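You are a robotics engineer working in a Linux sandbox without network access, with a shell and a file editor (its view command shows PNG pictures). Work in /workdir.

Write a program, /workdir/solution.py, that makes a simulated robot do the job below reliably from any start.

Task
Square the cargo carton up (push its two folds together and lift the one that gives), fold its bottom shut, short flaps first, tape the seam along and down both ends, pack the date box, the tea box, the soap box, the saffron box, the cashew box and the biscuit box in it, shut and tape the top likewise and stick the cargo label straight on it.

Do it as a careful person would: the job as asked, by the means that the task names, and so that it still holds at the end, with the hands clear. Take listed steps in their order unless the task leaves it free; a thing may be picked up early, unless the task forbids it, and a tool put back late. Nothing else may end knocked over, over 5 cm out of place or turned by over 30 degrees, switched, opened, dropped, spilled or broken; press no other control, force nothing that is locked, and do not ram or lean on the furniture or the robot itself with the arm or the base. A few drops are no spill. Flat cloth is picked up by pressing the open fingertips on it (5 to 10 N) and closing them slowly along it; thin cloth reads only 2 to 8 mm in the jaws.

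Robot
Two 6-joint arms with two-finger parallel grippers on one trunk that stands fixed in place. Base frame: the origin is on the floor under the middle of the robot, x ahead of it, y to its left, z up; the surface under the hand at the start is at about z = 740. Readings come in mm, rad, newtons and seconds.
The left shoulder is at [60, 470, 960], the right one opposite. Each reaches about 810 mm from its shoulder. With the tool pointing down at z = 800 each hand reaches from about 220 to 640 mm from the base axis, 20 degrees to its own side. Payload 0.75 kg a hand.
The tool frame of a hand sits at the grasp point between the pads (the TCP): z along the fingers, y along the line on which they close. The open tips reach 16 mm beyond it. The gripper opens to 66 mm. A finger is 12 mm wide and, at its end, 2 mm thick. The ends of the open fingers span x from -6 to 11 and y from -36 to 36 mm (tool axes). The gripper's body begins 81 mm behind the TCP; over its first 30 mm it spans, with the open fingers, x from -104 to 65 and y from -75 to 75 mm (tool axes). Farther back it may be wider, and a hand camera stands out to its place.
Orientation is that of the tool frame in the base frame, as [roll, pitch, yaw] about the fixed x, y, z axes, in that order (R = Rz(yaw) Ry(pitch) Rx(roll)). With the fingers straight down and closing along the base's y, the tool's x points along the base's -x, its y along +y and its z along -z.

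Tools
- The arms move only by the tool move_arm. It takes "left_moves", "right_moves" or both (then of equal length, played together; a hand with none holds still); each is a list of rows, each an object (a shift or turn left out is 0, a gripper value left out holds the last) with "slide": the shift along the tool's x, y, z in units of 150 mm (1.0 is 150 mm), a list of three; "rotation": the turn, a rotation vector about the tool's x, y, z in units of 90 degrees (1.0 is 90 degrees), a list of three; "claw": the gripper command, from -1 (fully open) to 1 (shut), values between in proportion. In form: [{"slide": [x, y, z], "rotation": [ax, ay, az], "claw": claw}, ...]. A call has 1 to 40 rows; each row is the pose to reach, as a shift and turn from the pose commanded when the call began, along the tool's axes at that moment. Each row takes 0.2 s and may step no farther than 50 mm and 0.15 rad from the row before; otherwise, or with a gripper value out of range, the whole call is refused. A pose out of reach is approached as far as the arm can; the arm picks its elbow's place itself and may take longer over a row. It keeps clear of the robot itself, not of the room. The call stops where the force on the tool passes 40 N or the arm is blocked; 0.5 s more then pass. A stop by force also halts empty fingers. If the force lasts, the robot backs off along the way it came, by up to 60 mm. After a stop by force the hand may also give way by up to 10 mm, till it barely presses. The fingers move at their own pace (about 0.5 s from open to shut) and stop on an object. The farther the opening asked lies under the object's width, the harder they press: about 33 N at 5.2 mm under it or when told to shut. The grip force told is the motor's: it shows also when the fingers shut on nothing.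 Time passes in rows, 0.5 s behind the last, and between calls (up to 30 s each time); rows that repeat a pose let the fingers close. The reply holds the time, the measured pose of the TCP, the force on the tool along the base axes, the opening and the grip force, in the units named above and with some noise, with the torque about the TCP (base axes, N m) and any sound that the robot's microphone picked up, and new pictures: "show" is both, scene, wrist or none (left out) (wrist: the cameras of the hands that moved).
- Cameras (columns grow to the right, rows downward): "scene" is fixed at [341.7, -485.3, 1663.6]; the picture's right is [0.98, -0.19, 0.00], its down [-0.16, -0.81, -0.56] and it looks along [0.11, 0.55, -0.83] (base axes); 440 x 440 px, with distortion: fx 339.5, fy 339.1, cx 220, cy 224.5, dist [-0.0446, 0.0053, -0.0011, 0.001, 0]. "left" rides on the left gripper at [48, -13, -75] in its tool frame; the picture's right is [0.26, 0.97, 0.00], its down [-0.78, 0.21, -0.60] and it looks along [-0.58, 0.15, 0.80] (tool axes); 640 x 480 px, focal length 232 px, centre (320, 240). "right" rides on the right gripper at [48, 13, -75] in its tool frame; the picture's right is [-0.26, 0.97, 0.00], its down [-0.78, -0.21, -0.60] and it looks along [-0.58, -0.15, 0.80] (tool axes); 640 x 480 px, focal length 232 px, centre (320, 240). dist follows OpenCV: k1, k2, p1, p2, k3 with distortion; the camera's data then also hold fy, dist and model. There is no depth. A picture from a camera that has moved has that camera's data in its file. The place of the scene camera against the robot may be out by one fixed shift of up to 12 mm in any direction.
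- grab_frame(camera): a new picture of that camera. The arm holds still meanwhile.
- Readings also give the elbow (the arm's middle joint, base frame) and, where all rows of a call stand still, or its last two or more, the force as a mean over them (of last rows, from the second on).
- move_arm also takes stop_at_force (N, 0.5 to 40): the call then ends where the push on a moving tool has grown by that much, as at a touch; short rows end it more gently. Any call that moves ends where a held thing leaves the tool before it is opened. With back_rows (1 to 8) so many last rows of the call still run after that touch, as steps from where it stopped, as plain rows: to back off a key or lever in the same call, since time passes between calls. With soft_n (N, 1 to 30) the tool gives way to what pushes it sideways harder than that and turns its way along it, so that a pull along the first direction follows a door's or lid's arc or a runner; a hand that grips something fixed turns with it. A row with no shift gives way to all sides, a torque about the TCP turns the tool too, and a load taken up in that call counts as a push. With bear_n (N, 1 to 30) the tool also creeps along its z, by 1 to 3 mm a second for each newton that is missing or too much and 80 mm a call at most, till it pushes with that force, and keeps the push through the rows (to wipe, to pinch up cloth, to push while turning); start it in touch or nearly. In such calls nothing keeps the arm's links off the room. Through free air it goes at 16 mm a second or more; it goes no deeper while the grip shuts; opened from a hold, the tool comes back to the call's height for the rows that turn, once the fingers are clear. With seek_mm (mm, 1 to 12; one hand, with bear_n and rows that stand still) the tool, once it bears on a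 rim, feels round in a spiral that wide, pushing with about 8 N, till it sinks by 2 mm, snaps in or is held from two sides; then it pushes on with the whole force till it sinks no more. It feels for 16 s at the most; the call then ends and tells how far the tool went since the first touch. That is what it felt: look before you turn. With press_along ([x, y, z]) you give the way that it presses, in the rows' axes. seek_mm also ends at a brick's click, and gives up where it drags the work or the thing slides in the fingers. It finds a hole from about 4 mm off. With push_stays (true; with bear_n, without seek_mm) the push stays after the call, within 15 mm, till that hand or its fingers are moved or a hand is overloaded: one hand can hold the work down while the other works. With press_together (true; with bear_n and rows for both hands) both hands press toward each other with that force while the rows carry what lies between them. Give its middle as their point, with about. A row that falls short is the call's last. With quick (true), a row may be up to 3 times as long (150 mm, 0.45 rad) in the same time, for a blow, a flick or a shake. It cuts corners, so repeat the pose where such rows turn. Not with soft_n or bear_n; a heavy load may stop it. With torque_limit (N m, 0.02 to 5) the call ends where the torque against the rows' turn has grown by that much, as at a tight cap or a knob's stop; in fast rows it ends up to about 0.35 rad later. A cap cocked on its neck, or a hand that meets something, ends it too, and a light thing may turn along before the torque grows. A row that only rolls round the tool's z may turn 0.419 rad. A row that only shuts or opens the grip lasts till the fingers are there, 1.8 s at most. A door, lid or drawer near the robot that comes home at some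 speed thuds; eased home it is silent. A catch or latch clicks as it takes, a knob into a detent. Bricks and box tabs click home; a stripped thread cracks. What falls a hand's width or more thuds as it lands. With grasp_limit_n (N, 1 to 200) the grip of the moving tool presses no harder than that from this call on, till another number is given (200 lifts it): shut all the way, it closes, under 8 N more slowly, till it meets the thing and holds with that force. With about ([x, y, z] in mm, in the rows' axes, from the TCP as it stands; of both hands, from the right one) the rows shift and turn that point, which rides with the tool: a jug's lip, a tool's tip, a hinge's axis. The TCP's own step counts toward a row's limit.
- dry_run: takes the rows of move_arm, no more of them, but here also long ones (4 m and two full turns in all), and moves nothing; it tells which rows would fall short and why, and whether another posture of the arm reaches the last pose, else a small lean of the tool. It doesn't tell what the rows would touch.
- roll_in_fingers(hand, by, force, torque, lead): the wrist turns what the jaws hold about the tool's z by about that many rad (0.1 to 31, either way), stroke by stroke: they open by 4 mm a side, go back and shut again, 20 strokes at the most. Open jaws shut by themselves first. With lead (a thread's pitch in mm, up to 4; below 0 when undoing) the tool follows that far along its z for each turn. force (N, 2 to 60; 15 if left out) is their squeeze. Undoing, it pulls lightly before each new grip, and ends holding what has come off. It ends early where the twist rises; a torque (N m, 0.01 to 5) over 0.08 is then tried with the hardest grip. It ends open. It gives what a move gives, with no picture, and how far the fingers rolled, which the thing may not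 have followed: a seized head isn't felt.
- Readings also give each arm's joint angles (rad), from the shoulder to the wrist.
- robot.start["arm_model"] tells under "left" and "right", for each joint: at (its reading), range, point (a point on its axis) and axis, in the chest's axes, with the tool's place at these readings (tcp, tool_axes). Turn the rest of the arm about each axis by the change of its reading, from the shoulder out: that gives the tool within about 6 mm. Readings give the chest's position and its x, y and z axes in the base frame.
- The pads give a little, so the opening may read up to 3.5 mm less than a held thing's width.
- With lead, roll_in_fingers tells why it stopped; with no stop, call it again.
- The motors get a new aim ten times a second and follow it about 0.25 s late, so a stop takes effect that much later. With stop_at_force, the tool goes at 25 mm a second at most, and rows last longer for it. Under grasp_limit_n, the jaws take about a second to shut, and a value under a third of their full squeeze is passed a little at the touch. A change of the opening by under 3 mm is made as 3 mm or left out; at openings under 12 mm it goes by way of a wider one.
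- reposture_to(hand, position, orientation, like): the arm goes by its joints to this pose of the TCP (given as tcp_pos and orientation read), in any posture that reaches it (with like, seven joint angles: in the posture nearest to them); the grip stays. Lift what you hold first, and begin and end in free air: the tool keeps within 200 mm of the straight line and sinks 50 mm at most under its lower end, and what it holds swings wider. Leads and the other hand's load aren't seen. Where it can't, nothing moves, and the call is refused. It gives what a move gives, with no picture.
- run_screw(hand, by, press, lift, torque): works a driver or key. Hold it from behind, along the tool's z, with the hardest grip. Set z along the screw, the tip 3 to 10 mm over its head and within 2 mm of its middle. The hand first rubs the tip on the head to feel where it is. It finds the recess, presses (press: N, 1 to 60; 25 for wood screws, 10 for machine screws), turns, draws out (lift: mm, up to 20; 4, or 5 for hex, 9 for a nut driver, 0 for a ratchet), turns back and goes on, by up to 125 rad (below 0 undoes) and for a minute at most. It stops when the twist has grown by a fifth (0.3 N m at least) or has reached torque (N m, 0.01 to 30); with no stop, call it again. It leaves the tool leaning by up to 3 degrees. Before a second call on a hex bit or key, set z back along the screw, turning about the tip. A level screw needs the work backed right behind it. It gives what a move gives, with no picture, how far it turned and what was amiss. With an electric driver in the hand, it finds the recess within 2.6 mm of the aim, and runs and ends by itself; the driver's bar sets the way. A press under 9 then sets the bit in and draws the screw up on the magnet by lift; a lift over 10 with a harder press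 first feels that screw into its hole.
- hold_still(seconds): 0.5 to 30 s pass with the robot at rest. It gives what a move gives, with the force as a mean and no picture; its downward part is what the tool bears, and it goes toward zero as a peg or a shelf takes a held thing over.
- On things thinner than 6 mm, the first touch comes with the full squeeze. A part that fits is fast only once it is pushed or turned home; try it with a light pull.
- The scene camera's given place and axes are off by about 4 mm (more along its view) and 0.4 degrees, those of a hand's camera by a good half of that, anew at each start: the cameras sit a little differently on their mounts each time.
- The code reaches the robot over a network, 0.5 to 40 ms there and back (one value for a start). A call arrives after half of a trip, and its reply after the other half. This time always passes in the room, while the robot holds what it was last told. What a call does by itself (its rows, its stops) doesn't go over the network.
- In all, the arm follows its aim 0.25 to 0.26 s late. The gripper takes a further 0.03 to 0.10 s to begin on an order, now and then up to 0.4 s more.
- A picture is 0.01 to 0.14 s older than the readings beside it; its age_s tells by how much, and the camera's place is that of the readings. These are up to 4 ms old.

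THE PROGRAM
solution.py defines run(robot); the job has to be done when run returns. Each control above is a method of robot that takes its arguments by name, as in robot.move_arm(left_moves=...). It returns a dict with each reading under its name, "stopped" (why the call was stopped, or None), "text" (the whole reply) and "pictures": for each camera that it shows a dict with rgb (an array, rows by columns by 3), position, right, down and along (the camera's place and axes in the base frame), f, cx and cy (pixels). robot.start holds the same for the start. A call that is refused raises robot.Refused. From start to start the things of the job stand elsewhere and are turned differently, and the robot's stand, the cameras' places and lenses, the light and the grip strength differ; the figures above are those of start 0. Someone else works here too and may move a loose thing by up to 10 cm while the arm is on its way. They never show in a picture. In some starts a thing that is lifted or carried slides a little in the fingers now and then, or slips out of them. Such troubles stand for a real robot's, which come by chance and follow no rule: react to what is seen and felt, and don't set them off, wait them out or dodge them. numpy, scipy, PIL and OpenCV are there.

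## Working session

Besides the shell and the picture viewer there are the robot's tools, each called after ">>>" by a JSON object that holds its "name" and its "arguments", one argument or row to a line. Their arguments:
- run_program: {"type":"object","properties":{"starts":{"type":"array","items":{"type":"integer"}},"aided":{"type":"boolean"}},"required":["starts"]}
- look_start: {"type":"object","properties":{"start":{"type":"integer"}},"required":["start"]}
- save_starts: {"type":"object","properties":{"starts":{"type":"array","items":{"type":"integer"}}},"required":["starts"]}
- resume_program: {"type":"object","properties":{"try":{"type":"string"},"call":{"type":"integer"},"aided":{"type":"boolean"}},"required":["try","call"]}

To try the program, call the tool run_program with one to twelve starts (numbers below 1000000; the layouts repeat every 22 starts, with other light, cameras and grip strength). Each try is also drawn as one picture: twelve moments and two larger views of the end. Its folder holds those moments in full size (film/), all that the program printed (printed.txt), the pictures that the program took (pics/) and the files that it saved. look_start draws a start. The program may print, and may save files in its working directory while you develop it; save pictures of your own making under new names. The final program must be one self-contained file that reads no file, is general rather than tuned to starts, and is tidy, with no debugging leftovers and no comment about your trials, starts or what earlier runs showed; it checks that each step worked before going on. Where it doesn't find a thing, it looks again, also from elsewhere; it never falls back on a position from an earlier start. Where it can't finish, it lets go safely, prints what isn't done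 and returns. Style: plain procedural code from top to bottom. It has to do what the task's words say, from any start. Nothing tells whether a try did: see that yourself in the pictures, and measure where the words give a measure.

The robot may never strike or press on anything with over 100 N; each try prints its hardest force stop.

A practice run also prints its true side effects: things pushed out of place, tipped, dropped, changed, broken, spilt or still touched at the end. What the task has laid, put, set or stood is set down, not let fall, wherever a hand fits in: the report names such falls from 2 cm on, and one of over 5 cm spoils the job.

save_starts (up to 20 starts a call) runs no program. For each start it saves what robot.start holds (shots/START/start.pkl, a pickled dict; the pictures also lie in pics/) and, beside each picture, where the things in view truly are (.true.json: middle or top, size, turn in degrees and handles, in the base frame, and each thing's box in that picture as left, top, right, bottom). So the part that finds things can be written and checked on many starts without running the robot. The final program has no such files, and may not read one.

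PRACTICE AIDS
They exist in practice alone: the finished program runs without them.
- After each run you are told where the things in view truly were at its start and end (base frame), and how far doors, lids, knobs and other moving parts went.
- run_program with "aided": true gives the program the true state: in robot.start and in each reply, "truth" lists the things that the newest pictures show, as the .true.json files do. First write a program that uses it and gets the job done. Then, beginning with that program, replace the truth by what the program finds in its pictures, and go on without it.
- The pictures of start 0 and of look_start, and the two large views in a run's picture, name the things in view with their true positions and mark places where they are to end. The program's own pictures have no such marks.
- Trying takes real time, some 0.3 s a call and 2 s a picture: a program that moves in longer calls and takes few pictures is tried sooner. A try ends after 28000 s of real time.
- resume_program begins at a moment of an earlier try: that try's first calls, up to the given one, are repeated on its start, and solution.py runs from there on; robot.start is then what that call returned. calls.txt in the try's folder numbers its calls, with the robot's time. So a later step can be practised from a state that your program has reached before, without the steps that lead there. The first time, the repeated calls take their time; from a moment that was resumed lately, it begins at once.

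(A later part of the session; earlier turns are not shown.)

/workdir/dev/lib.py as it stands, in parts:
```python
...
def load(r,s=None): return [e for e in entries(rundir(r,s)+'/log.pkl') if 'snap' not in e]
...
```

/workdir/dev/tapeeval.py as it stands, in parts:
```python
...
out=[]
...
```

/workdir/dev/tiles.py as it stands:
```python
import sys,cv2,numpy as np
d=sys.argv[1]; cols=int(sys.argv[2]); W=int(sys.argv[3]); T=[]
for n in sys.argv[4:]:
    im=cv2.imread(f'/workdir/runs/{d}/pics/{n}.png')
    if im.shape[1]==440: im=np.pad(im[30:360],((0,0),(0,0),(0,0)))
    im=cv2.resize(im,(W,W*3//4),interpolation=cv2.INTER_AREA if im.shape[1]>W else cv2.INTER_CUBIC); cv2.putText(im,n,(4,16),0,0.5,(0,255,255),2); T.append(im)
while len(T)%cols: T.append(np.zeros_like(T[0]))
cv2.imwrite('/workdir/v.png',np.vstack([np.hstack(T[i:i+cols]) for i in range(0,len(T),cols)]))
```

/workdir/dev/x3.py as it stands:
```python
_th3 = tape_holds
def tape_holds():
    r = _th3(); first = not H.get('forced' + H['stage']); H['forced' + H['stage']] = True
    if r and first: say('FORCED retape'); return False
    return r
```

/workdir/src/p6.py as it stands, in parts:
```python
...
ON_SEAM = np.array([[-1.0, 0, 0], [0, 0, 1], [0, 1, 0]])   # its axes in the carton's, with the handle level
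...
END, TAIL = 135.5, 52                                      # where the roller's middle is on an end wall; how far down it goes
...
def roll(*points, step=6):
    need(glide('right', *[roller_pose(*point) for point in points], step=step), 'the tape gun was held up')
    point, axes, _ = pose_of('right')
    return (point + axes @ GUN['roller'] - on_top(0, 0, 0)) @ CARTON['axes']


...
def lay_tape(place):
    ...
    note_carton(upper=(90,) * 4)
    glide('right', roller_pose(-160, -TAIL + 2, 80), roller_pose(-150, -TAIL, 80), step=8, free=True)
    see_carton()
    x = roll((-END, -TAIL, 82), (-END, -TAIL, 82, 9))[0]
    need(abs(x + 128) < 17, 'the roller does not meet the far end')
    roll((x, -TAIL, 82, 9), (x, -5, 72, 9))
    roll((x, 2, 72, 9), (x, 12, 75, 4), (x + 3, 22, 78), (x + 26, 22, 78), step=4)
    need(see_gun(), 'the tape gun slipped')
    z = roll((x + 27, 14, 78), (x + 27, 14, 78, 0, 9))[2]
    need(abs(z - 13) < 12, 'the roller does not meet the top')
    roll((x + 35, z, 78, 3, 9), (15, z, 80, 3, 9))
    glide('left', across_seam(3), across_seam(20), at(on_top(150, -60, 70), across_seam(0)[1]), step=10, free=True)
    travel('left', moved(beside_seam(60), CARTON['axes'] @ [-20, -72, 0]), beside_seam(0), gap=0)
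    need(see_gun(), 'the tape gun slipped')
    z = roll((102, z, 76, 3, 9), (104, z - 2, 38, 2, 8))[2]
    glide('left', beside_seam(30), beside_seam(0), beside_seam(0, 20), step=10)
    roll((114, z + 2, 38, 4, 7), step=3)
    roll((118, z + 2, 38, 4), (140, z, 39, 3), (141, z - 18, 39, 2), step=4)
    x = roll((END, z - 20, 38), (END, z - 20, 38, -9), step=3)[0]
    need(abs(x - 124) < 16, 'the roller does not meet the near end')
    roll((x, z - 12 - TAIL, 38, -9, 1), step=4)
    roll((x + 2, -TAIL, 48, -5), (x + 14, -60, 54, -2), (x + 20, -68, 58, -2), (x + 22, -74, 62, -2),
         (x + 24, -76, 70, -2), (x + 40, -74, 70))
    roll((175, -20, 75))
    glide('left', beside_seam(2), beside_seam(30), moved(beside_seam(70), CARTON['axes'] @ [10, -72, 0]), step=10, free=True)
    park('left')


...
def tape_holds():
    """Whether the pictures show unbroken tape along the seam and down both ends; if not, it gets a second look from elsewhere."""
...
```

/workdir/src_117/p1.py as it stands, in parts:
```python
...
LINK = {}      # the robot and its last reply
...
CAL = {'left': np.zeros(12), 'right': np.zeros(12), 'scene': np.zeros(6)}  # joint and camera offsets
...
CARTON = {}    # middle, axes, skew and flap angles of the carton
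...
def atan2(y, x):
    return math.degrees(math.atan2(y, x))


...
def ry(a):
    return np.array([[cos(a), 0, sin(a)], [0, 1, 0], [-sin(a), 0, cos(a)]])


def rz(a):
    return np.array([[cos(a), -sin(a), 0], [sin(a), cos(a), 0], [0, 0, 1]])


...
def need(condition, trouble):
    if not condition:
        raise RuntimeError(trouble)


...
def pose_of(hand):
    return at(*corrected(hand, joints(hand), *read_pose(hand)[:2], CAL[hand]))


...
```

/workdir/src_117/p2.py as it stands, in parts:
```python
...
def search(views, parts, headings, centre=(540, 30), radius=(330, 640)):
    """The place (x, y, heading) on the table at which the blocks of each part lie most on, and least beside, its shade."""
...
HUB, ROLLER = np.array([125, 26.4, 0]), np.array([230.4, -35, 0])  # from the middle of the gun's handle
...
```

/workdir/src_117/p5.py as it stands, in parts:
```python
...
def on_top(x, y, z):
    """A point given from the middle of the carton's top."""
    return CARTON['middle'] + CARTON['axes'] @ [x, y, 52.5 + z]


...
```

```bash
cd /workdir; for s in 207 202; do echo "## $s"; sed -n '/== tape1/,$p' runs/118_start$s/out.txt | cut -c1-170 | grep -v "^[0-9]* see "; done
```

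```text
## 207
155 == tape1 336 s
160 locate gun lie 0 [ 627.  -331.2   80.1] off 4 err [4.9 3.2 0.1] calls 2
168 gun [-0.  -7.4 -1.3 -3.4  1.3  9.3] score 0.73 gap 22 [ 7.1 -7.5 -1.6]
171 gun [-0.2 -7.7 -1.3 -3.8  1.8  8.1] score 0.67 gap 22 [10.9  0.6  0.3]
181 roll [-136  -52   82    9] [-118    0  -53] F [-5 -4 -3]  
182 roll [-118   -5   72    9] [-97  -8   4] F [-1 -2  0] riprip 
183 roll [-92  22  78] [-94   1  22] F [-2 -8  0] rip 
184 gun [ 0.1 -6.9 -1.2 -3.3  2.2 10.1] score 0.70 gap 22 [9.8 0.3 0.2]
185 roll [-91  14  78   0   9] [-89   3   6] F [-1 -3  7]  
186 roll [15  6 80  3  9] [22  3  6] F [-1 -4  6] ripriprip 
189 gun [-0.2 -7.3 -1.1 -3.3  2.   9.9] score 0.68 gap 22 [ 9.4 -0.2  1. ]
190 roll [104   4  38   2   8] [111   7  -6] F [-5  6 -4] riprip 
192 roll [114  -4  38   4   7] [123   3  -6] F [-4  3  1] rip 
193 roll [141 -24  39   2] [150   2 -27] F [ 1  0 -2]  
194 roll [136 -26  38  -9] [124   3 -36] F [12 -8 -4] rip 
195 roll [124 -70  38  -9   1] [124   2 -68] F [15 -6 -1]  
196 !! tape_seam/lay_tape:1658 None heard: snap
196 roll [164 -74  70] [171   0 -73] F [-1  5 -4]  SNAP
197 roll [175 -20  75] [177   1 -19] F [-2  6 -7]  
215 tape True [0.91, 0.91, 0.91, 0.91, 0.91, 0.91, 0.91, 0.91, 0.91, 0.91, 0.91, 0.9, 0.91, 0.91]
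215 FORCED retape
220 locate gun lie 0 [ 628.3 -332.3   82. ] off 2 err [4.5 4.4 0. ] calls 2
227 gun [ 0.1 -8.2 -1.2 -4.1  1.7  9.8] score 0.72 gap 22 [ 7.3 -7.4 -1.4]
230 gun [ 0.2 -8.5 -1.1 -4.4  1.3  9.1] score 0.66 gap 22 [11.   0.1  0.4]
240 roll [-136  -52   82    9] [-118   -1  -53] F [-6 -5 -3]  
241 roll [-118   -5   72    9] [-104   -6    2] F [-4  0 -2] riprip 
242 roll [-92  22  78] [-92   0  20] F [-2 -8  0] rip 
243 gun [ 0.2 -8.2 -1.2 -3.8  2.  10.6] score 0.66 gap 22 [9.7 0.3 0.5]
244 roll [-91  14  78   0   9] [-90   4   6] F [0 1 3]  
245 roll [15  6 80  3  9] [20  3  6] F [-1 -1  4] ripriprip 
248 gun [ 0.1 -8.7 -1.1 -4.   1.9 10.9] score 0.68 gap 22 [ 9.7 -1.3  1.3]
249 roll [104   4  38   2   8] [109   4  -3] F [-4  4 -2] riprip 
251 roll [114  -1  38   4   7] [122   2  -4] F [-6  6 -1] rip 
252 roll [141 -21  39   2] [148   2 -25] F [ 0  1 -3]  
253 roll [136 -23  38  -9] [125   3 -31] F [ 6 -1 -6] rip 
254 roll [125 -67  38  -9   1] [124   2 -67] F [14 -6  0] rip 
255 !! tape_seam/lay_tape:1658 None heard: snap
255 roll [165 -74  70] [168   1 -71] F [-1  4 -4]  SNAP
256 roll [175 -20  75] [175  -1 -19] F [ 1 -1 -2]  
274 tape True [0.91, 0.91, 0.91, 0.91, 0.91, 0.91, 0.91, 0.91, 0.91, 0.91, 0.91, 0.91, 0.91, 0.91]
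274 == flip 772 s
274 == end 772 s, cpu 210
## 202
140 == tape1 316 s
151 gun [-0.2 -9.9 -1.1 -2.5  0.   7.4] score 0.72 gap 22 [ 3.  -6.2 -0.2]
154 gun [-0.1 -9.9 -1.1 -2.2  0.1  7.7] score 0.69 gap 22 [8.8 6.7 4.1]
164 roll [-136  -52   82    9] [-123    0  -54] F [-6 -2 -4] rip 
165 roll [-123   -5   72    9] [-114   -7    0] F [-4  0 -4] riprip 
166 roll [-97  22  78] [-99  -2  20] F [-2 -8  0]  
167 gun [  0.6 -10.1  -1.1  -1.3   0.7   8.9] score 0.70 gap 22 [6.9 6.6 4.6]
168 roll [-96  14  78   0   9] [-96  -1  10] F [0 1 6] rip 
169 roll [15 10 80  3  9] [17  4 12] F [-2  2  2] ripriprip 
172 gun [  0.4 -10.7  -0.8  -1.5   0.3   8.4] score 0.68 gap 22 [4.9 6.2 4.9]
173 roll [104   8  38   2   8] [109   3  -2] F [-1  2 -2] ripripriprip 
175 roll [114   0  38   4   7] [120  -1  -2] F [ 3 -4  8] rip 
176 roll [141 -20  39   2] [146   0 -26] F [ 0  0 -4]  
177 roll [136 -22  38  -9] [121   2 -30] F [11 -7 -3] rip 
178 roll [121 -66  38  -9   1] [122   0 -69] F [7 3 0]  
179 roll [161 -74  70] [170   0 -72] F [-1  4 -3]  
180 roll [175 -20  75] [174  -1 -21] F [-2  6 -8]  
183 !! tape_seam/put_gun_down/travel:486 None heard: snap
198 tape True [0.91, 0.91, 0.91, 0.91, 0.91, 0.91, 0.91, 0.91, 0.91, 0.91, 0.91, 0.8, 0.91, 0.91]
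198 FORCED retape
207 gun [-0.5 -8.6 -1.3 -3.6  0.1  6.1] score 0.71 gap 22 [ 3.2 -6.3 -1. ]
210 gun [-0.3 -9.2 -1.3 -3.1  0.2  6.3] score 0.68 gap 22 [8.4 6.2 4.6]
220 roll [-136  -52   82    9] [-123    2  -56] F [-6 -3 -2]  
221 roll [-123   -5   72    9] [-120   -2   -6] F [-5  0 -4] rip 
222 roll [-97  22  78] [-99   0  18] F [-3 -7  0] rip 
223 gun [ 0.5 -9.7 -1.1 -1.9  0.7  7.1] score 0.66 gap 22 [7.1 6.6 3.9]
224 roll [-96  14  78   0   9] [-97   1  10] F [1 1 8] rip 
225 roll [15 10 80  3  9] [17  2 11] F [-2  3  3] ripriprip 
228 gun [  0.5 -10.5  -0.7  -2.1   0.4   7.7] score 0.69 gap 22 [5.7 6.8 4.2]
229 roll [104   8  38   2   8] [105   0   7] F [-5  5  1] ripriprip 
231 roll [114   9  38   4   7] [121   2   5] F [-5  6  0] rip 
232 roll [141 -11  39   2] [145   2 -18] F [-2  2 -4]  
233 roll [136 -13  38  -9] [118   3 -23] F [ 8 -4 -4] rip 
234 roll [118 -57  38  -9   1] [118   2 -64] F [13 -7 -4] rip 
235 roll [158 -74  70] [167   0 -72] F [-1  5 -4]  
236 roll [175 -20  75] [173   0 -22] F [-2  6 -8]  
239 !! tape_seam/put_gun_down/travel:486 None heard: snap
255 tape True [0.91, 0.91, 0.91, 0.91, 0.91, 0.91, 0.91, 0.91, 0.91, 0.91, 0.91, 0.72, 0.91, 0.91]
255 == flip 636 s
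255 == end 636 s, cpu 102
```

```bash
cd /workdir; cat > dev/t31.py <<'EOF'
import sys; exec(open('/workdir/dev/lib.py').read())
for s in sys.argv[2:]:
    L=load(sys.argv[1],s); print('##',s)
    for e in L:
        if 'lay_tape' in e['tag'] and e['call']=='move_arm' and 'right' in e['moved']:
            T={t['name']:t for t in e.get('truth',[])}
            g=T.get('red tape gun')
            if g and len(sys.argv)<5 and e is not None and '--' not in s and not globals().get('shown'): print(g); print([t for n,t in T.items() if 'front bottom' in n or n=='cargo carton']); shown=1
EOF
python dev/t31.py 118 207 | cut -c1-900; grep -n "^ROLLER\|^HUB\|^HANGING\|^ON_SEAM\|^GUN_LIES\|^HANDLE" solution.py | cut -c1-220
for r in 104 105 106 108 109 111; do for d in runs/${r}_*; do grep -h "roll \[104 \|roll \[136 " $d/out.txt | awk -F'[][]' '{split($4,a," "); printf "%s/%s ", a[1],a[3]}'; done; echo; done
```

```text
## 207
{'name': 'red tape gun', 'centre': [541.0, -145.0, 1113.0], 'size': [307.0, 125.0, 58.0], 'yaw': -32.0, 'tilt': 90, 'foot_top_z': [950.0, 1276.0], 'handles': [[511.0, -125.0, 1201.0]]}
[{'name': 'cargo carton', 'centre': [343.0, -114.0, 876.0], 'size': [240.0, 101.0, 4.0], 'yaw': -34.0, 'tilt': 90, 'foot_top_z': [826.0, 927.0]}, {'name': 'cargo carton front bottom flap', 'centre': [362.0, -86.0, 953.0], 'handles': [[345.0, -41.0, 974.0]], 'moves': 'turns', 'axis': [-0.83, 0.55, 0.0], 'pivot': [343.0, -114.0, 927.0], 'now': 53.1, 'shut_open': [90.0, 0.0]}]
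753:HUB, ROLLER = np.array([125, 26.4, 0]), np.array([230.4, -35, 0])  # from the middle of the gun's handle
754:HANDLE = [block((0, 0, 0), np.eye(3), (65, 9.5, 15.5))]
756:HUB_FACE = [block(HUB + 24 * UP, rz(a), (37.7, 5, 1)) for a in range(0, 180, 15)]
760:GUN_LIES = [(np.eye(3), 29.0), (ry(-2) @ rx(180), 29.0)] + [(ry(a) @ rx(-90), z) for a, z in ((-21, 53.5), (187, 60.0), (52, 53.5))]
1448:HANGING = tilted(0, 52, 180).T                             # the gun's axes in the tool, once it hangs in the jaws
1449:ON_SEAM = np.array([[-1.0, 0, 0], [0, 0, 1], [0, 1, 0]])   # its axes in the carton's, with the handle level
108/4 124/-15 106/4 122/-23 110/3 123/-16 107/0 123/-27 105/8 125/-15 105/9 123/-12 111/3 129/-20 106/4 120/-18 107/-2 116/-23 108/1 118/-19 109/-7 116/-26 106/-4 117/-27 109/4 121/-18 105/6 120/-15 107/3 121/-17 106/3 121/-20 107/5 121/-15 107/5 124/-17 104/5 124/-19 107/6 125/-16 106/3 117/-24 107/2 119/-21 108/3 122/-19 108/3 123/-21 
105/7 124/-16 107/2 119/-20 107/6 127/-15 
108/7 126/-19 106/4 121/-18 107/7 125/-16 109/-3 121/-22 109/0 124/-20 111/-1 116/-21 106/5 124/-19 107/6 124/-17 105/9 123/-7 112/1 118/-23 107/7 123/-18 106/6 123/-15 
105/9 123/-13 106/10 122/-13 108/7 124/-14 106/8 124/-14 107/4 121/-20 105/2 119/-21 106/4 119/-20 106/5 121/-20 110/2 123/-19 107/3 123/-21 108/0 121/-21 108/1 121/-20 109/3 121/-21 107/4 123/-21 107/4 118/-20 106/5 120/-19 107/7 124/-13 107/8 121/-14 108/0 122/-22 108/2 120/-19 107/5 123/-14 106/4 121/-20 108/3 122/-19 107/4 120/-18 
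106/5 124/-23 108/5 106/4 108/5 105/-1 122/-22 107/3 119/-18 106/4 121/-15 105/7 119/-12 107/6 121/-14 106/7 126/-16 108/6 122/-17 108/4 123/-20 108/2 119/-26 108/2 120/-20 106/3 121/-21 
107/3 122/-17 108/5 118/-16 106/7 124/-18 106/7 122/-17 107/3 123/-23 106/6 125/-15 106/7 125/-14 106/7 125/-18 105/7 122/-15 109/2 106/4 119/-13 105/7 122/-14 108/7 125/-14 108/-2 122/-23 109/0 123/-25 108/1 121/-15 108/0 121/-21 106/2 122/-22 106/4 121/-20 
```

```bash
cd /workdir; cat > dev/t31.py <<'EOF'
import sys; exec(open('/workdir/dev/lib.py').read())
for s in sys.argv[2:]:
    L=load(sys.argv[1],s); print('##',s)
    for e in L:
        if 'lay_tape' in e['tag'] and e['call']=='move_arm' and 'right' in e['moved'] and e['gun']:
            T={t['name']:t for t in e.get('truth',[])}
            g=T.get('red tape gun'); LINK['reply']=e; CAL.update(e['cal']); CARTON.update(e['carton'])
            p,R,_=pose_of('right'); est=(p+R@e['gun']['roller']-on_top(0,0,0))@CARTON['axes']
            A=CARTON['axes'].T@R@e['gun']['axes']; c=T.get('cargo carton')
            if g and c:
                Rc=rz(c['yaw']+180); mid=np.array(c['centre'])+Rc@[0,-87,0]; mid[2]=c['foot_top_z'][1]+2
                h=(np.array(g['handles'][0])-mid)@Rc; d=(np.array(g['centre'])-g['handles'][0])@Rc
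                ang=atan2(-d[2],-d[0])+atan2(16.5,88.5)
                own=ry(-ang)@ON_SEAM
                print(e['n'],e['tag'][-4:],'est',est.round(),'slope %.1f'%atan2(-A[2,0],-A[0,0]),'| true',(h+own@ROLLER).round(),'slope %.1f'%ang,'foot %.0f'%(g['foot_top_z'][0]+12-mid[2]),'carton',mid[:2].round(),c['yaw'],c['tilt'])
EOF
python dev/t31.py 118 207 202| cut -c1-200
```

```text
## 207
170 :486 est [-158.    0.   28.] slope 77.8 | true [-158.    2.   39.] slope 78.3 foot 33 carton [392. -42.] -34.0 90
177 1638 est [-153.   -1.  -54.] slope 79.9 | true [-154.   -4.  -44.] slope 80.2 foot -50 carton [391. -44.] -34.0 90
181 1640 est [-118.   -0.  -53.] slope 82.6 | true [-136.   -3.  -45.] slope 78.4 foot -51 carton [391. -44.] -34.0 90
182 1642 est [-97.  -8.   4.] slope 72.0 | true [-116.   -2.   15.] slope 67.5 foot 7 carton [391. -44.] -34.0 90
183 1643 est [-94.   1.  22.] slope 78.0 | true [-97.  -0.  29.] slope 78.3 foot 22 carton [391. -44.] -34.0 90
185 1645 est [-89.   3.   6.] slope 78.3 | true [-91.   0.  16.] slope 79.3 foot 9 carton [391. -44.] -34.0 90
186 1647 est [22.  3.  6.] slope 80.1 | true [18.  3. 16.] slope 80.9 foot 9 carton [391. -44.] -34.0 90
229 :486 est [-160.   -3.   26.] slope 78.1 | true [-163.    2.   37.] slope 78.8 foot 30 carton [391. -39.] -33.0 90
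240 1640 est [-118.   -1.  -53.] slope 82.0 | true [-135.   -5.  -44.] slope 78.1 foot -51 carton [392. -48.] -34.0 90
241 1642 est [-104.   -6.    2.] slope 71.4 | true [-124.   -3.   14.] slope 66.6 foot 6 carton [392. -47.] -34.0 90
242 1643 est [-92.   0.  20.] slope 77.7 | true [-96.  -1.  28.] slope 78.1 foot 22 carton [392. -47.] -34.0 90
244 1645 est [-90.   4.   6.] slope 78.0 | true [-92.  -1.  16.] slope 79.3 foot 9 carton [392. -47.] -34.0 90
245 1647 est [20.  3.  6.] slope 79.7 | true [16.  2. 16.] slope 80.6 foot 9 carton [392. -47.] -34.0 90
## 202
153 :486 est [-158.   -2.   33.] slope 77.5 | true [-153.    1.   40.] slope 77.7 foot 33 carton [398. -38.] -34.0 90
160 1638 est [-153.    4.  -56.] slope 80.3 | true [-148.   -4.  -49.] slope 80.6 foot -56 carton [396. -39.] -34.0 90
164 1640 est [-123.   -0.  -54.] slope 81.9 | true [-135.   -5.  -48.] slope 77.4 foot -56 carton [396. -39.] -34.0 90
165 1642 est [-114.   -7.   -0.] slope 71.3 | true [-131.   -5.    8.] slope 65.1 foot 1 carton [396. -39.] -34.0 90
166 1643 est [-99.  -2.  20.] slope 77.7 | true [-97.  -3.  24.] slope 77.1 foot 17 carton [397. -39.] -34.0 90
168 1645 est [-96.  -1.  10.] slope 78.1 | true [-91.  -3.  15.] slope 78.6 foot 9 carton [397. -39.] -34.0 90
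169 1647 est [17.  4. 12.] slope 79.5 | true [22.  2. 16.] slope 79.9 foot 9 carton [397. -39.] -34.0 90
173 1651 est [109.   3.  -2.] slope 38.2 | true [96. 12. 14.] slope 32.2 foot 7 carton [398. -37.] -34.0 90
175 1653 est [120.  -1.  -2.] slope 36.9 | true [110.  15.  11.] slope 31.7 foot 6 carton [398. -37.] -34.0 90
176 1654 est [146.  -0. -26.] slope 40.0 | true [150.  17. -28.] slope 41.1 foot -36 carton [398. -37.] -34.0 90
177 1655 est [121.   2. -30.] slope 38.3 | true [139.  11. -43.] slope 44.7 foot -50 carton [399. -36.] -34.0 90
178 1657 est [122.   0. -69.] slope 38.7 | true [139.   3. -81.] slope 45.0 foot -88 carton [399. -36.] -34.0 90
179 1658 est [170.  -0. -72.] slope 70.6 | true [193.   4. -74.] slope 77.1 foot -81 carton [399. -36.] -34.0 90
180 1660 est [174.  -1. -21.] slope 75.1 | true [195.   2. -22.] slope 80.8 foot -28 carton [399. -36.] -34.0 90
209 :486 est [-159.   -6.   43.] slope 77.3 | true [-155.   -1.   50.] slope 77.4 foot 42 carton [398. -36.] -34.0 90
216 1638 est [-151.    5.  -66.] slope 80.2 | true [-140.   -9.  -59.] slope 80.2 foot -66 carton [398. -43.] -34.0 90
220 1640 est [-123.    2.  -56.] slope 82.2 | true [-136.   -4.  -51.] slope 76.8 foot -58 carton [398. -43.] -34.0 90
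221 1642 est [-120.   -2.   -6.] slope 71.4 | true [-134.   -5.    2.] slope 65.3 foot -5 carton [398. -43.] -34.0 90
222 1643 est [-99.  -0.  18.] slope 78.0 | true [-96.  -3.  22.] slope 77.6 foot 16 carton [398. -43.] -34.0 90
224 1645 est [-97.   1.  10.] slope 78.2 | true [-91.  -3.  15.] slope 78.6 foot 9 carton [398. -43.] -34.0 90
225 1647 est [17.  2. 11.] slope 80.0 | true [24. -0. 16.] slope 80.6 foot 9 carton [398. -43.] -34.0 90
229 1651 est [105.  -0.   7.] slope 37.5 | true [106.   7.  12.] slope 36.0 foot 7 carton [400. -40.] -34.0 90
231 1653 est [121.   2.   5.] slope 37.8 | true [120.  15.  12.] slope 35.3 foot 7 carton [400. -40.] -34.0 90
232 1654 est [145.   2. -18.] slope 40.1 | true [152.  16. -19.] slope 41.0 foot -24 carton [400. -40.] -34.0 90
233 1655 est [118.   3. -23.] slope 38.3 | true [139.   8. -35.] slope 44.9 foot -42 carton [400. -40.] -34.0 90
234 1657 est [118.   2. -64.] slope 39.3 | true [139.   0. -76.] slope 46.1 foot -83 carton [400. -40.] -34.0 90
235 1658 est [167.   0. -72.] slope 70.7 | true [191.   2. -73.] slope 76.8 foot -80 carton [400. -40.] -34.0 90
236 1660 est [173.  -0. -22.] slope 75.3 | true [198.  -0. -21.] slope 81.5 foot -28 carton [400. -40.] -34.0 90
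```

```bash
cd /workdir; python - <<'EOF'
import glob,re,numpy as np
R=[]
for f in sorted(glob.glob('runs/1*/out.txt')+glob.glob('runs/09[6-9]*/out.txt')):
    cur={}
    for l in open(f):
        m=re.match(r'\d+ roll \[(.*?)\] \[(.*?)\]',l)
        if not m: continue
        a=list(map(int,m[1].split())); b=list(map(int,m[2].split()))
        if a[1]==14 and a[2]==78: cur={'z0':b[2]}
        elif a[0]==15: cur['z1']=b[2]
        elif a[0]==104: cur['z']=b[2]
        elif a[0]==141: cur['free']=b[2]
        elif a[0]==136: cur['land']=b[2]; cur['x']=b[0]
        elif len(a)==5 and a[2]==38 and a[3]==-9 and 'land' in cur: cur['end']=b[2]; R.append((f.split('/')[1],cur))
A=np.array([[c[k] for k in('z0','z1','z','free','land','end')] for _,c in R]); print(len(A))
np.set_printoptions(precision=1,suppress=True)
print('mean',A.mean(0),'sd',A.std(0)); print(np.corrcoef(A.T).round(2))
d=A[:,0]-A[:,2]; print('z0-z',np.percentile(d,[0,5,25,50,75,95,100])); d=A[:,0]-A[:,4]; print('z0-land',np.percentile(d,[0,5,25,50,75,95,100]))
for i in np.argsort(-d)[:8]: print(R[i])
EOF
```

```text
180
mean [  8.4   8.7   3.4 -17.  -19.1 -63. ] sd [1.2 1.5 3.1 4.2 4.2 3.1]
[[1.  0.9 0.5 0.3 0.4 0.4]
 [0.9 1.  0.4 0.3 0.3 0.4]
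 [0.5 0.4 1.  0.9 0.8 0.8]
 [0.3 0.3 0.9 1.  0.8 0.8]
 [0.4 0.3 0.8 0.8 1.  0.8]
 [0.4 0.4 0.8 0.8 0.8 1. ]]
z0-z [ 0.  1.  3.  5.  7. 10. 12.]
z0-land [16.  22.  24.8 27.5 30.  34.  42. ]
('118_start207', {'z0': 6, 'z1': 6, 'z': -6, 'free': -27, 'land': -36, 'x': 124, 'end': -68})
('118_start202', {'z0': 10, 'z1': 12, 'z': -2, 'free': -26, 'land': -30, 'x': 121, 'end': -69})
('097_start103', {'z0': 10, 'z1': 11, 'z': -2, 'free': -24, 'land': -27, 'x': 121, 'end': -66})
('118_start207', {'z0': 6, 'z1': 6, 'z': -3, 'free': -25, 'land': -31, 'x': 125, 'end': -67})
('104_start139', {'z0': 9, 'z1': 8, 'z': 0, 'free': -21, 'land': -27, 'x': 123, 'end': -68})
('100_start136', {'z0': 9, 'z1': 11, 'z': 1, 'free': -24, 'land': -27, 'x': 117, 'end': -64})
('099_start114', {'z0': 9, 'z1': 11, 'z': -1, 'free': -23, 'land': -26, 'x': 118, 'end': -66})
('099_start114', {'z0': 8, 'z1': 10, 'z': 0, 'free': -23, 'land': -27, 'x': 118, 'end': -65})
```

```bash
cd /workdir; echo "snap at cut: $(cat runs/1*/out.txt | grep -c 'lay_tape.*heard: snap')  snap in travel: $(cat runs/1*/out.txt | grep -c 'put_gun_down.*heard: snap')"; grep -l 'put_gun_down.*heard: snap' runs/1*/out.txt | tr '\n' ' '; echo; grep -h "left the tool" runs/10[458]*/out.txt runs/100*/out.txt runs/09[69]*/out.txt | cut -c1-110; ls runs/117_start202/pics | grep png | sed 's/.png//' | awk -F_ '$1>165 && $1<300' | tr '\n' ' '
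```

```text
snap at cut: 69  snap in travel: 59
runs/100_start121/out.txt runs/100_start125/out.txt runs/100_start127/out.txt runs/100_start134/out.txt runs/100_start135/out.txt runs/100_start136/out.txt runs/100_start137/out.txt runs/104_start139/out.txt runs/104_start140/out.txt runs/104_start143/out.txt runs/104_start144/out.txt runs/104_start147/out.txt runs/104_start148/out.txt runs/104_start149/out.txt runs/105_start137/out.txt runs/105_start80/out.txt runs/106_start110/out.txt runs/106_start126/out.txt runs/106_start128/out.txt runs/106_start57/out.txt runs/106_start70/out.txt runs/106_start78/out.txt runs/106_start81/out.txt runs/106_start88/out.txt runs/108_start158/out.txt runs/108_start164/out.txt runs/108_start166/out.txt runs/108_start168/out.txt runs/108_start169/out.txt runs/108_start171/out.txt runs/108_start173/out.txt runs/108_start176/out.txt runs/109_start170/out.txt runs/109_start177/out.txt runs/109_start178/out.txt runs/109_start180/out.txt runs/109_start181/out.txt runs/109_start182/out.txt runs/109_start184/out.txt runs/109_start186/out.txt runs/109_start187/out.txt runs/111_start179/out.txt runs/111_start188/out.txt runs/111_start191/out.txt runs/111_start194/out.txt runs/111_start195/out.txt runs/111_start199/out.txt runs/118_start202/out.txt 
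160 !! tape_seam/lay_tape/travel:481 stopped in row 14 (right hand): the held thing left the tool; the command
264 !! tape_seam/lay_tape/travel:481 stopped in row 21 (right hand): the held thing left the tool; the command
327 !! tape_seam/lay_tape/travel:481 stopped in row 29 (right hand): the held thing left the tool; the command
499 !! lay_box/lay_box/travel:481 stopped in row 5 (left hand): the held thing left the tool; the commanded po
512 !! lay_box/lay_box/travel:481 stopped in row 6 (left hand): the held thing left the tool; the commanded po
153 !! tape_seam/lay_tape/travel:481 stopped in row 7 (right hand): the held thing left the tool; the commande
225 !! pack/take_box:1796 stopped in row 5 (left hand): the held thing left the tool; the commanded pose is no
437 !! tape_seam/put_gun_down/travel:481 stopped in row 40 (right hand): the held thing left the tool; the com
152 !! tape_seam/lay_tape/travel:481 stopped in row 11 (right hand): the held thing left the tool; the command
169 !! tape_seam/take_gun:1533 stopped in row 10 (right hand): the held thing left the tool; the commanded pos
121 !! shut_flaps/trap_short_flaps:1375 stopped in row 13 (left hand): the held thing left the tool; the comma
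122 !! shut_flaps/trap_short_flaps:1375 stopped in row 1 (left hand): the held thing left the tool; the comman
124 !! shut_flaps/fold_second_long_flap:1382 stopped in row 1 (left hand): the held thing left the tool; the c
132 !! shut_flaps/fold_second_long_flap:1394 stopped in row 1 (left hand): the held thing left the tool; the c
133 !! shut_flaps/fold_second_long_flap:1394 stopped in row 4 (left hand): the held thing left the tool; the c
261 !! lay_box/lay_box/travel:481 stopped in row 10 (left hand): the held thing left the tool; the commanded p
533 !! tape_seam/put_gun_down/travel:481 stopped in row 18 (right hand): the held thing left the tool; the com
234 !! lay_box/lay_box/travel:481 stopped in row 5 (left hand): the held thing left the tool; the commanded po
271 !! pack/take_box:1786 stopped in row 6 (left hand): the held thing left the tool; the commanded pose is no
281 !! pack/take_box:1786 stopped in row 6 (left hand): the held thing left the tool; the commanded pose is no
435 !! tape_seam/take_gun:1531 stopped in row 6 (right hand): the held thing left the tool; the commanded pose
121 !! shut_flaps/trap_short_flaps:1373 stopped in row 13 (left hand): the held thing left the tool; the comma
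123 !! shut_flaps/fold_second_long_flap:1380 stopped in row 4 (left hand): the held thing left the tool; the c
131 !! shut_flaps/fold_second_long_flap:1392 stopped in row 7 (left hand): the held thing left the tool; the c
132 !! shut_flaps/fold_second_long_flap:1392 stopped in row 4 (left hand): the held thing left the tool; the c
122 !! shut_flaps/trap_short_flaps:1373 stopped in row 13 (left hand): the held thing left the tool; the comma
572 !! tape_seam/lay_tape/travel:481 stopped in row 24 (right hand): the held thing left the tool; the command
185 !! tape_seam/put_gun_down:1551 stopped in row 5 (right hand): the held thing left the tool; the commanded 
379 !! pack/take_box:1786 stopped in row 5 (left hand): the held thing left the tool; the commanded pose is no
320 !! lay_box/lay_box/travel:481 stopped in row 7 (left hand): the held thing left the tool; the commanded po
333 !! lay_box/lay_box/travel:481 stopped in row 4 (left hand): the held thing left the tool; the commanded po
119 !! shut_flaps/trap_short_flaps:1372 stopped in row 13 (left hand): the held thing left the tool; the comma
121 !! shut_flaps/fold_second_long_flap:1379 stopped in row 1 (left hand): the held thing left the tool; the c
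129 !! shut_flaps/fold_second_long_flap:1391 stopped in row 5 (left hand): the held thing left the tool; the c
130 !! shut_flaps/fold_second_long_flap:1391 stopped in row 3 (left hand): the held thing left the tool; the c
251 !! pack/take_box:1785 stopped in row 6 (left hand): the held thing left the tool; the commanded pose is no
262 !! lay_box/lay_box/travel:481 stopped in row 4 (left hand): the held thing left the tool; the commanded po
122 !! shut_flaps/trap_short_flaps:1372 stopped in row 13 (left hand): the held thing left the tool; the comma
107 !! shut_flaps/trap_short_flaps:1372 stopped in row 13 (left hand): the held thing left the tool; the comma
109 !! shut_flaps/fold_second_long_flap:1379 stopped in row 4 (left hand): the held thing left the tool; the c
167_scene 168_left 169_right 171_scene 172_right 179_right 183_right 184_scene 185_left 186_right 190_scene 191_left 192_right 196_right 202_right 221_scene 222_right 224_left 226_right 227_scene 228_left 229_right 231_scene 233_left 235_right 236_scene 237_left 238_right 240_scene 242_scene 243_right 250_right 253_right 254_scene 255_left 256_right 260_scene 261_left 262_right 266_right 272_right 289_scene 290_right 292_left 294_right 295_scene 296_left 297_right 299_scene 
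```

```bash
cd /workdir; python dev/tiles.py 117_start202 4 460 202_right 221_scene 224_left 226_right 233_left 235_right 292_left 294_right
```

```text
(no output)
```

View /workdir/v.png

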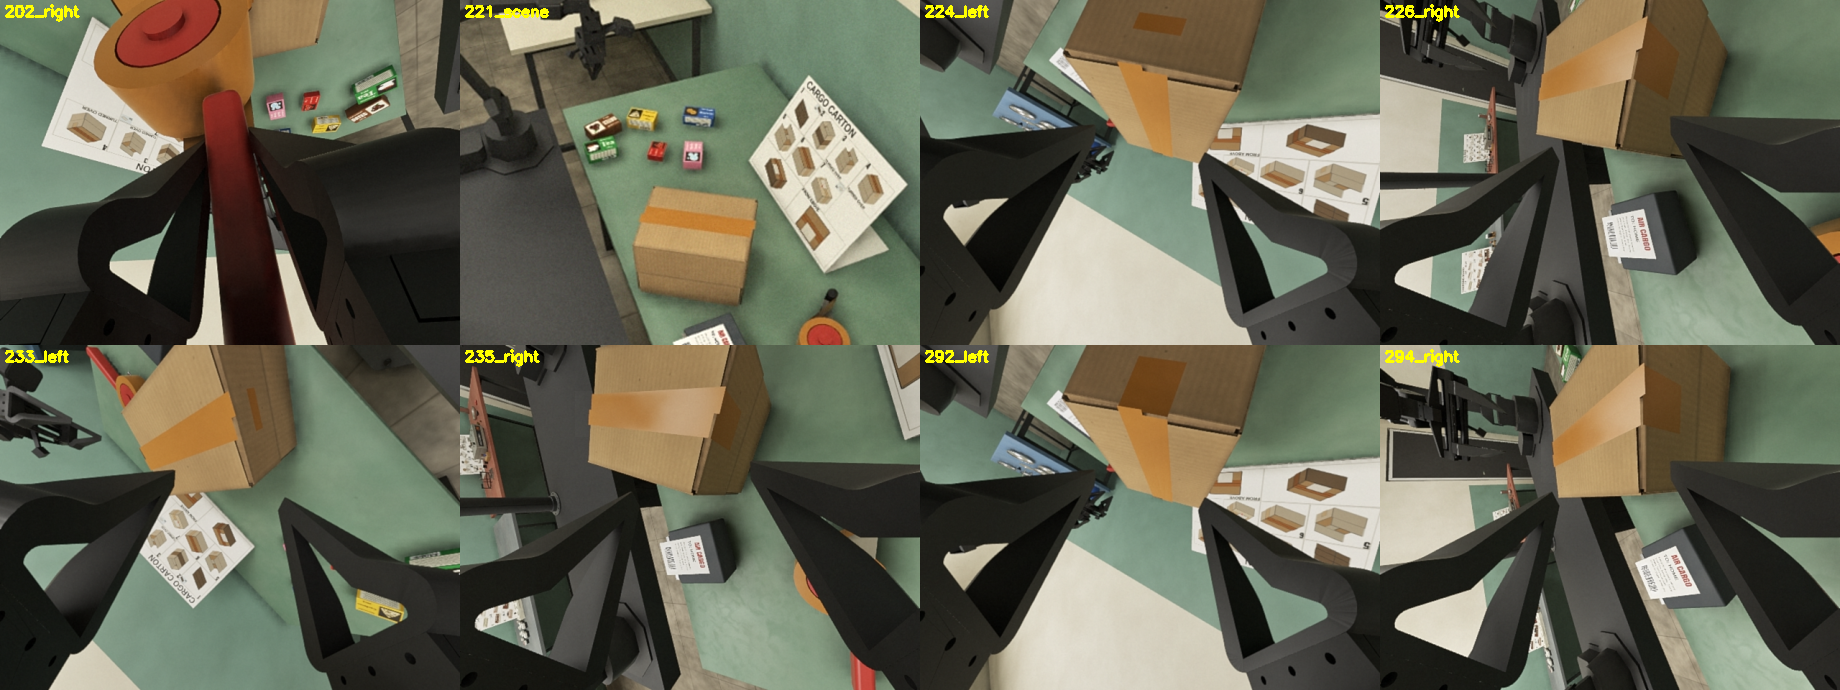

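```bash
cd /workdir; python - <<'EOF'
p='src/p6.py'; s=open(p).read()
def sub(a,b):
    global s
    assert s.count(a)==1,a; s=s.replace(a,b)
sub("""    z = roll((x + 27, 14, 78), (x + 27, 14, 78, 0, 9))[2]
    need(abs(z - 13) < 12, 'the roller does not meet the top')
    roll((x + 35, z, 78, 3, 9), (15, z, 80, 3, 9))
""","""    top = roll((x + 27, 14, 78), (x + 27, 14, 78, 0, 9))[2]
    need(abs(top - 13) < 12, 'the roller does not meet the top')
    roll((x + 35, top, 78, 3, 9), (15, top, 80, 3, 9))
""")
sub("z = roll((102, z, 76, 3, 9), (104, z - 2, 38, 2, 8))[2]","z = roll((102, top, 76, 3, 9), (104, top - 2, 38, 2, 8))[2]")
sub("""    roll((118, z + 2, 38, 4), (140, z, 39, 3), (141, z - 18, 39, 2), step=4)
    x = roll((END, z - 20, 38), (END, z - 20, 38, -9), step=3)[0]
""","""    edge = max(z, top - 4)  # the gun swings back in the jaws once the push is off
    roll((118, z + 2, 38, 4), (140, edge, 39, 3), (141, edge - 18, 39, 2), step=4)
    x = roll((END, edge - 20, 38), (END, edge - 20, 38, -9), step=3)[0]
""")
sub("roll((x, z - 12 - TAIL, 38, -9, 1), step=4)","roll((x, edge - 12 - TAIL, 38, -9, 1), step=4)")
open(p,'w').write(s)
import glob,re,numpy as np
G={True:[],False:[]}
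for f in sorted(glob.glob('runs/1*/out.txt')):
    cut=None
    for l in open(f):
        if 'heard: snap' in l and 'lay_tape' in l: cut=True
        if 'heard: snap' in l and 'put_gun_down' in l: cut=False
        m=re.search(r'see tape_holds.*moved (\d+)',l)
        if m and cut is not None: G[cut].append(int(m[1])); cut=None
for k,v in G.items(): print('cut in place' if k else 'snap later',len(v),np.percentile(v,[50,90,100]))
EOF
dev/b.sh "SHOW={'lay_tape':'both'};STOP='flip'" dev/x3.py
```

```text
cut in place 69 [ 5.  8. 10.]
snap later 59 [ 7.  9. 11.]
```

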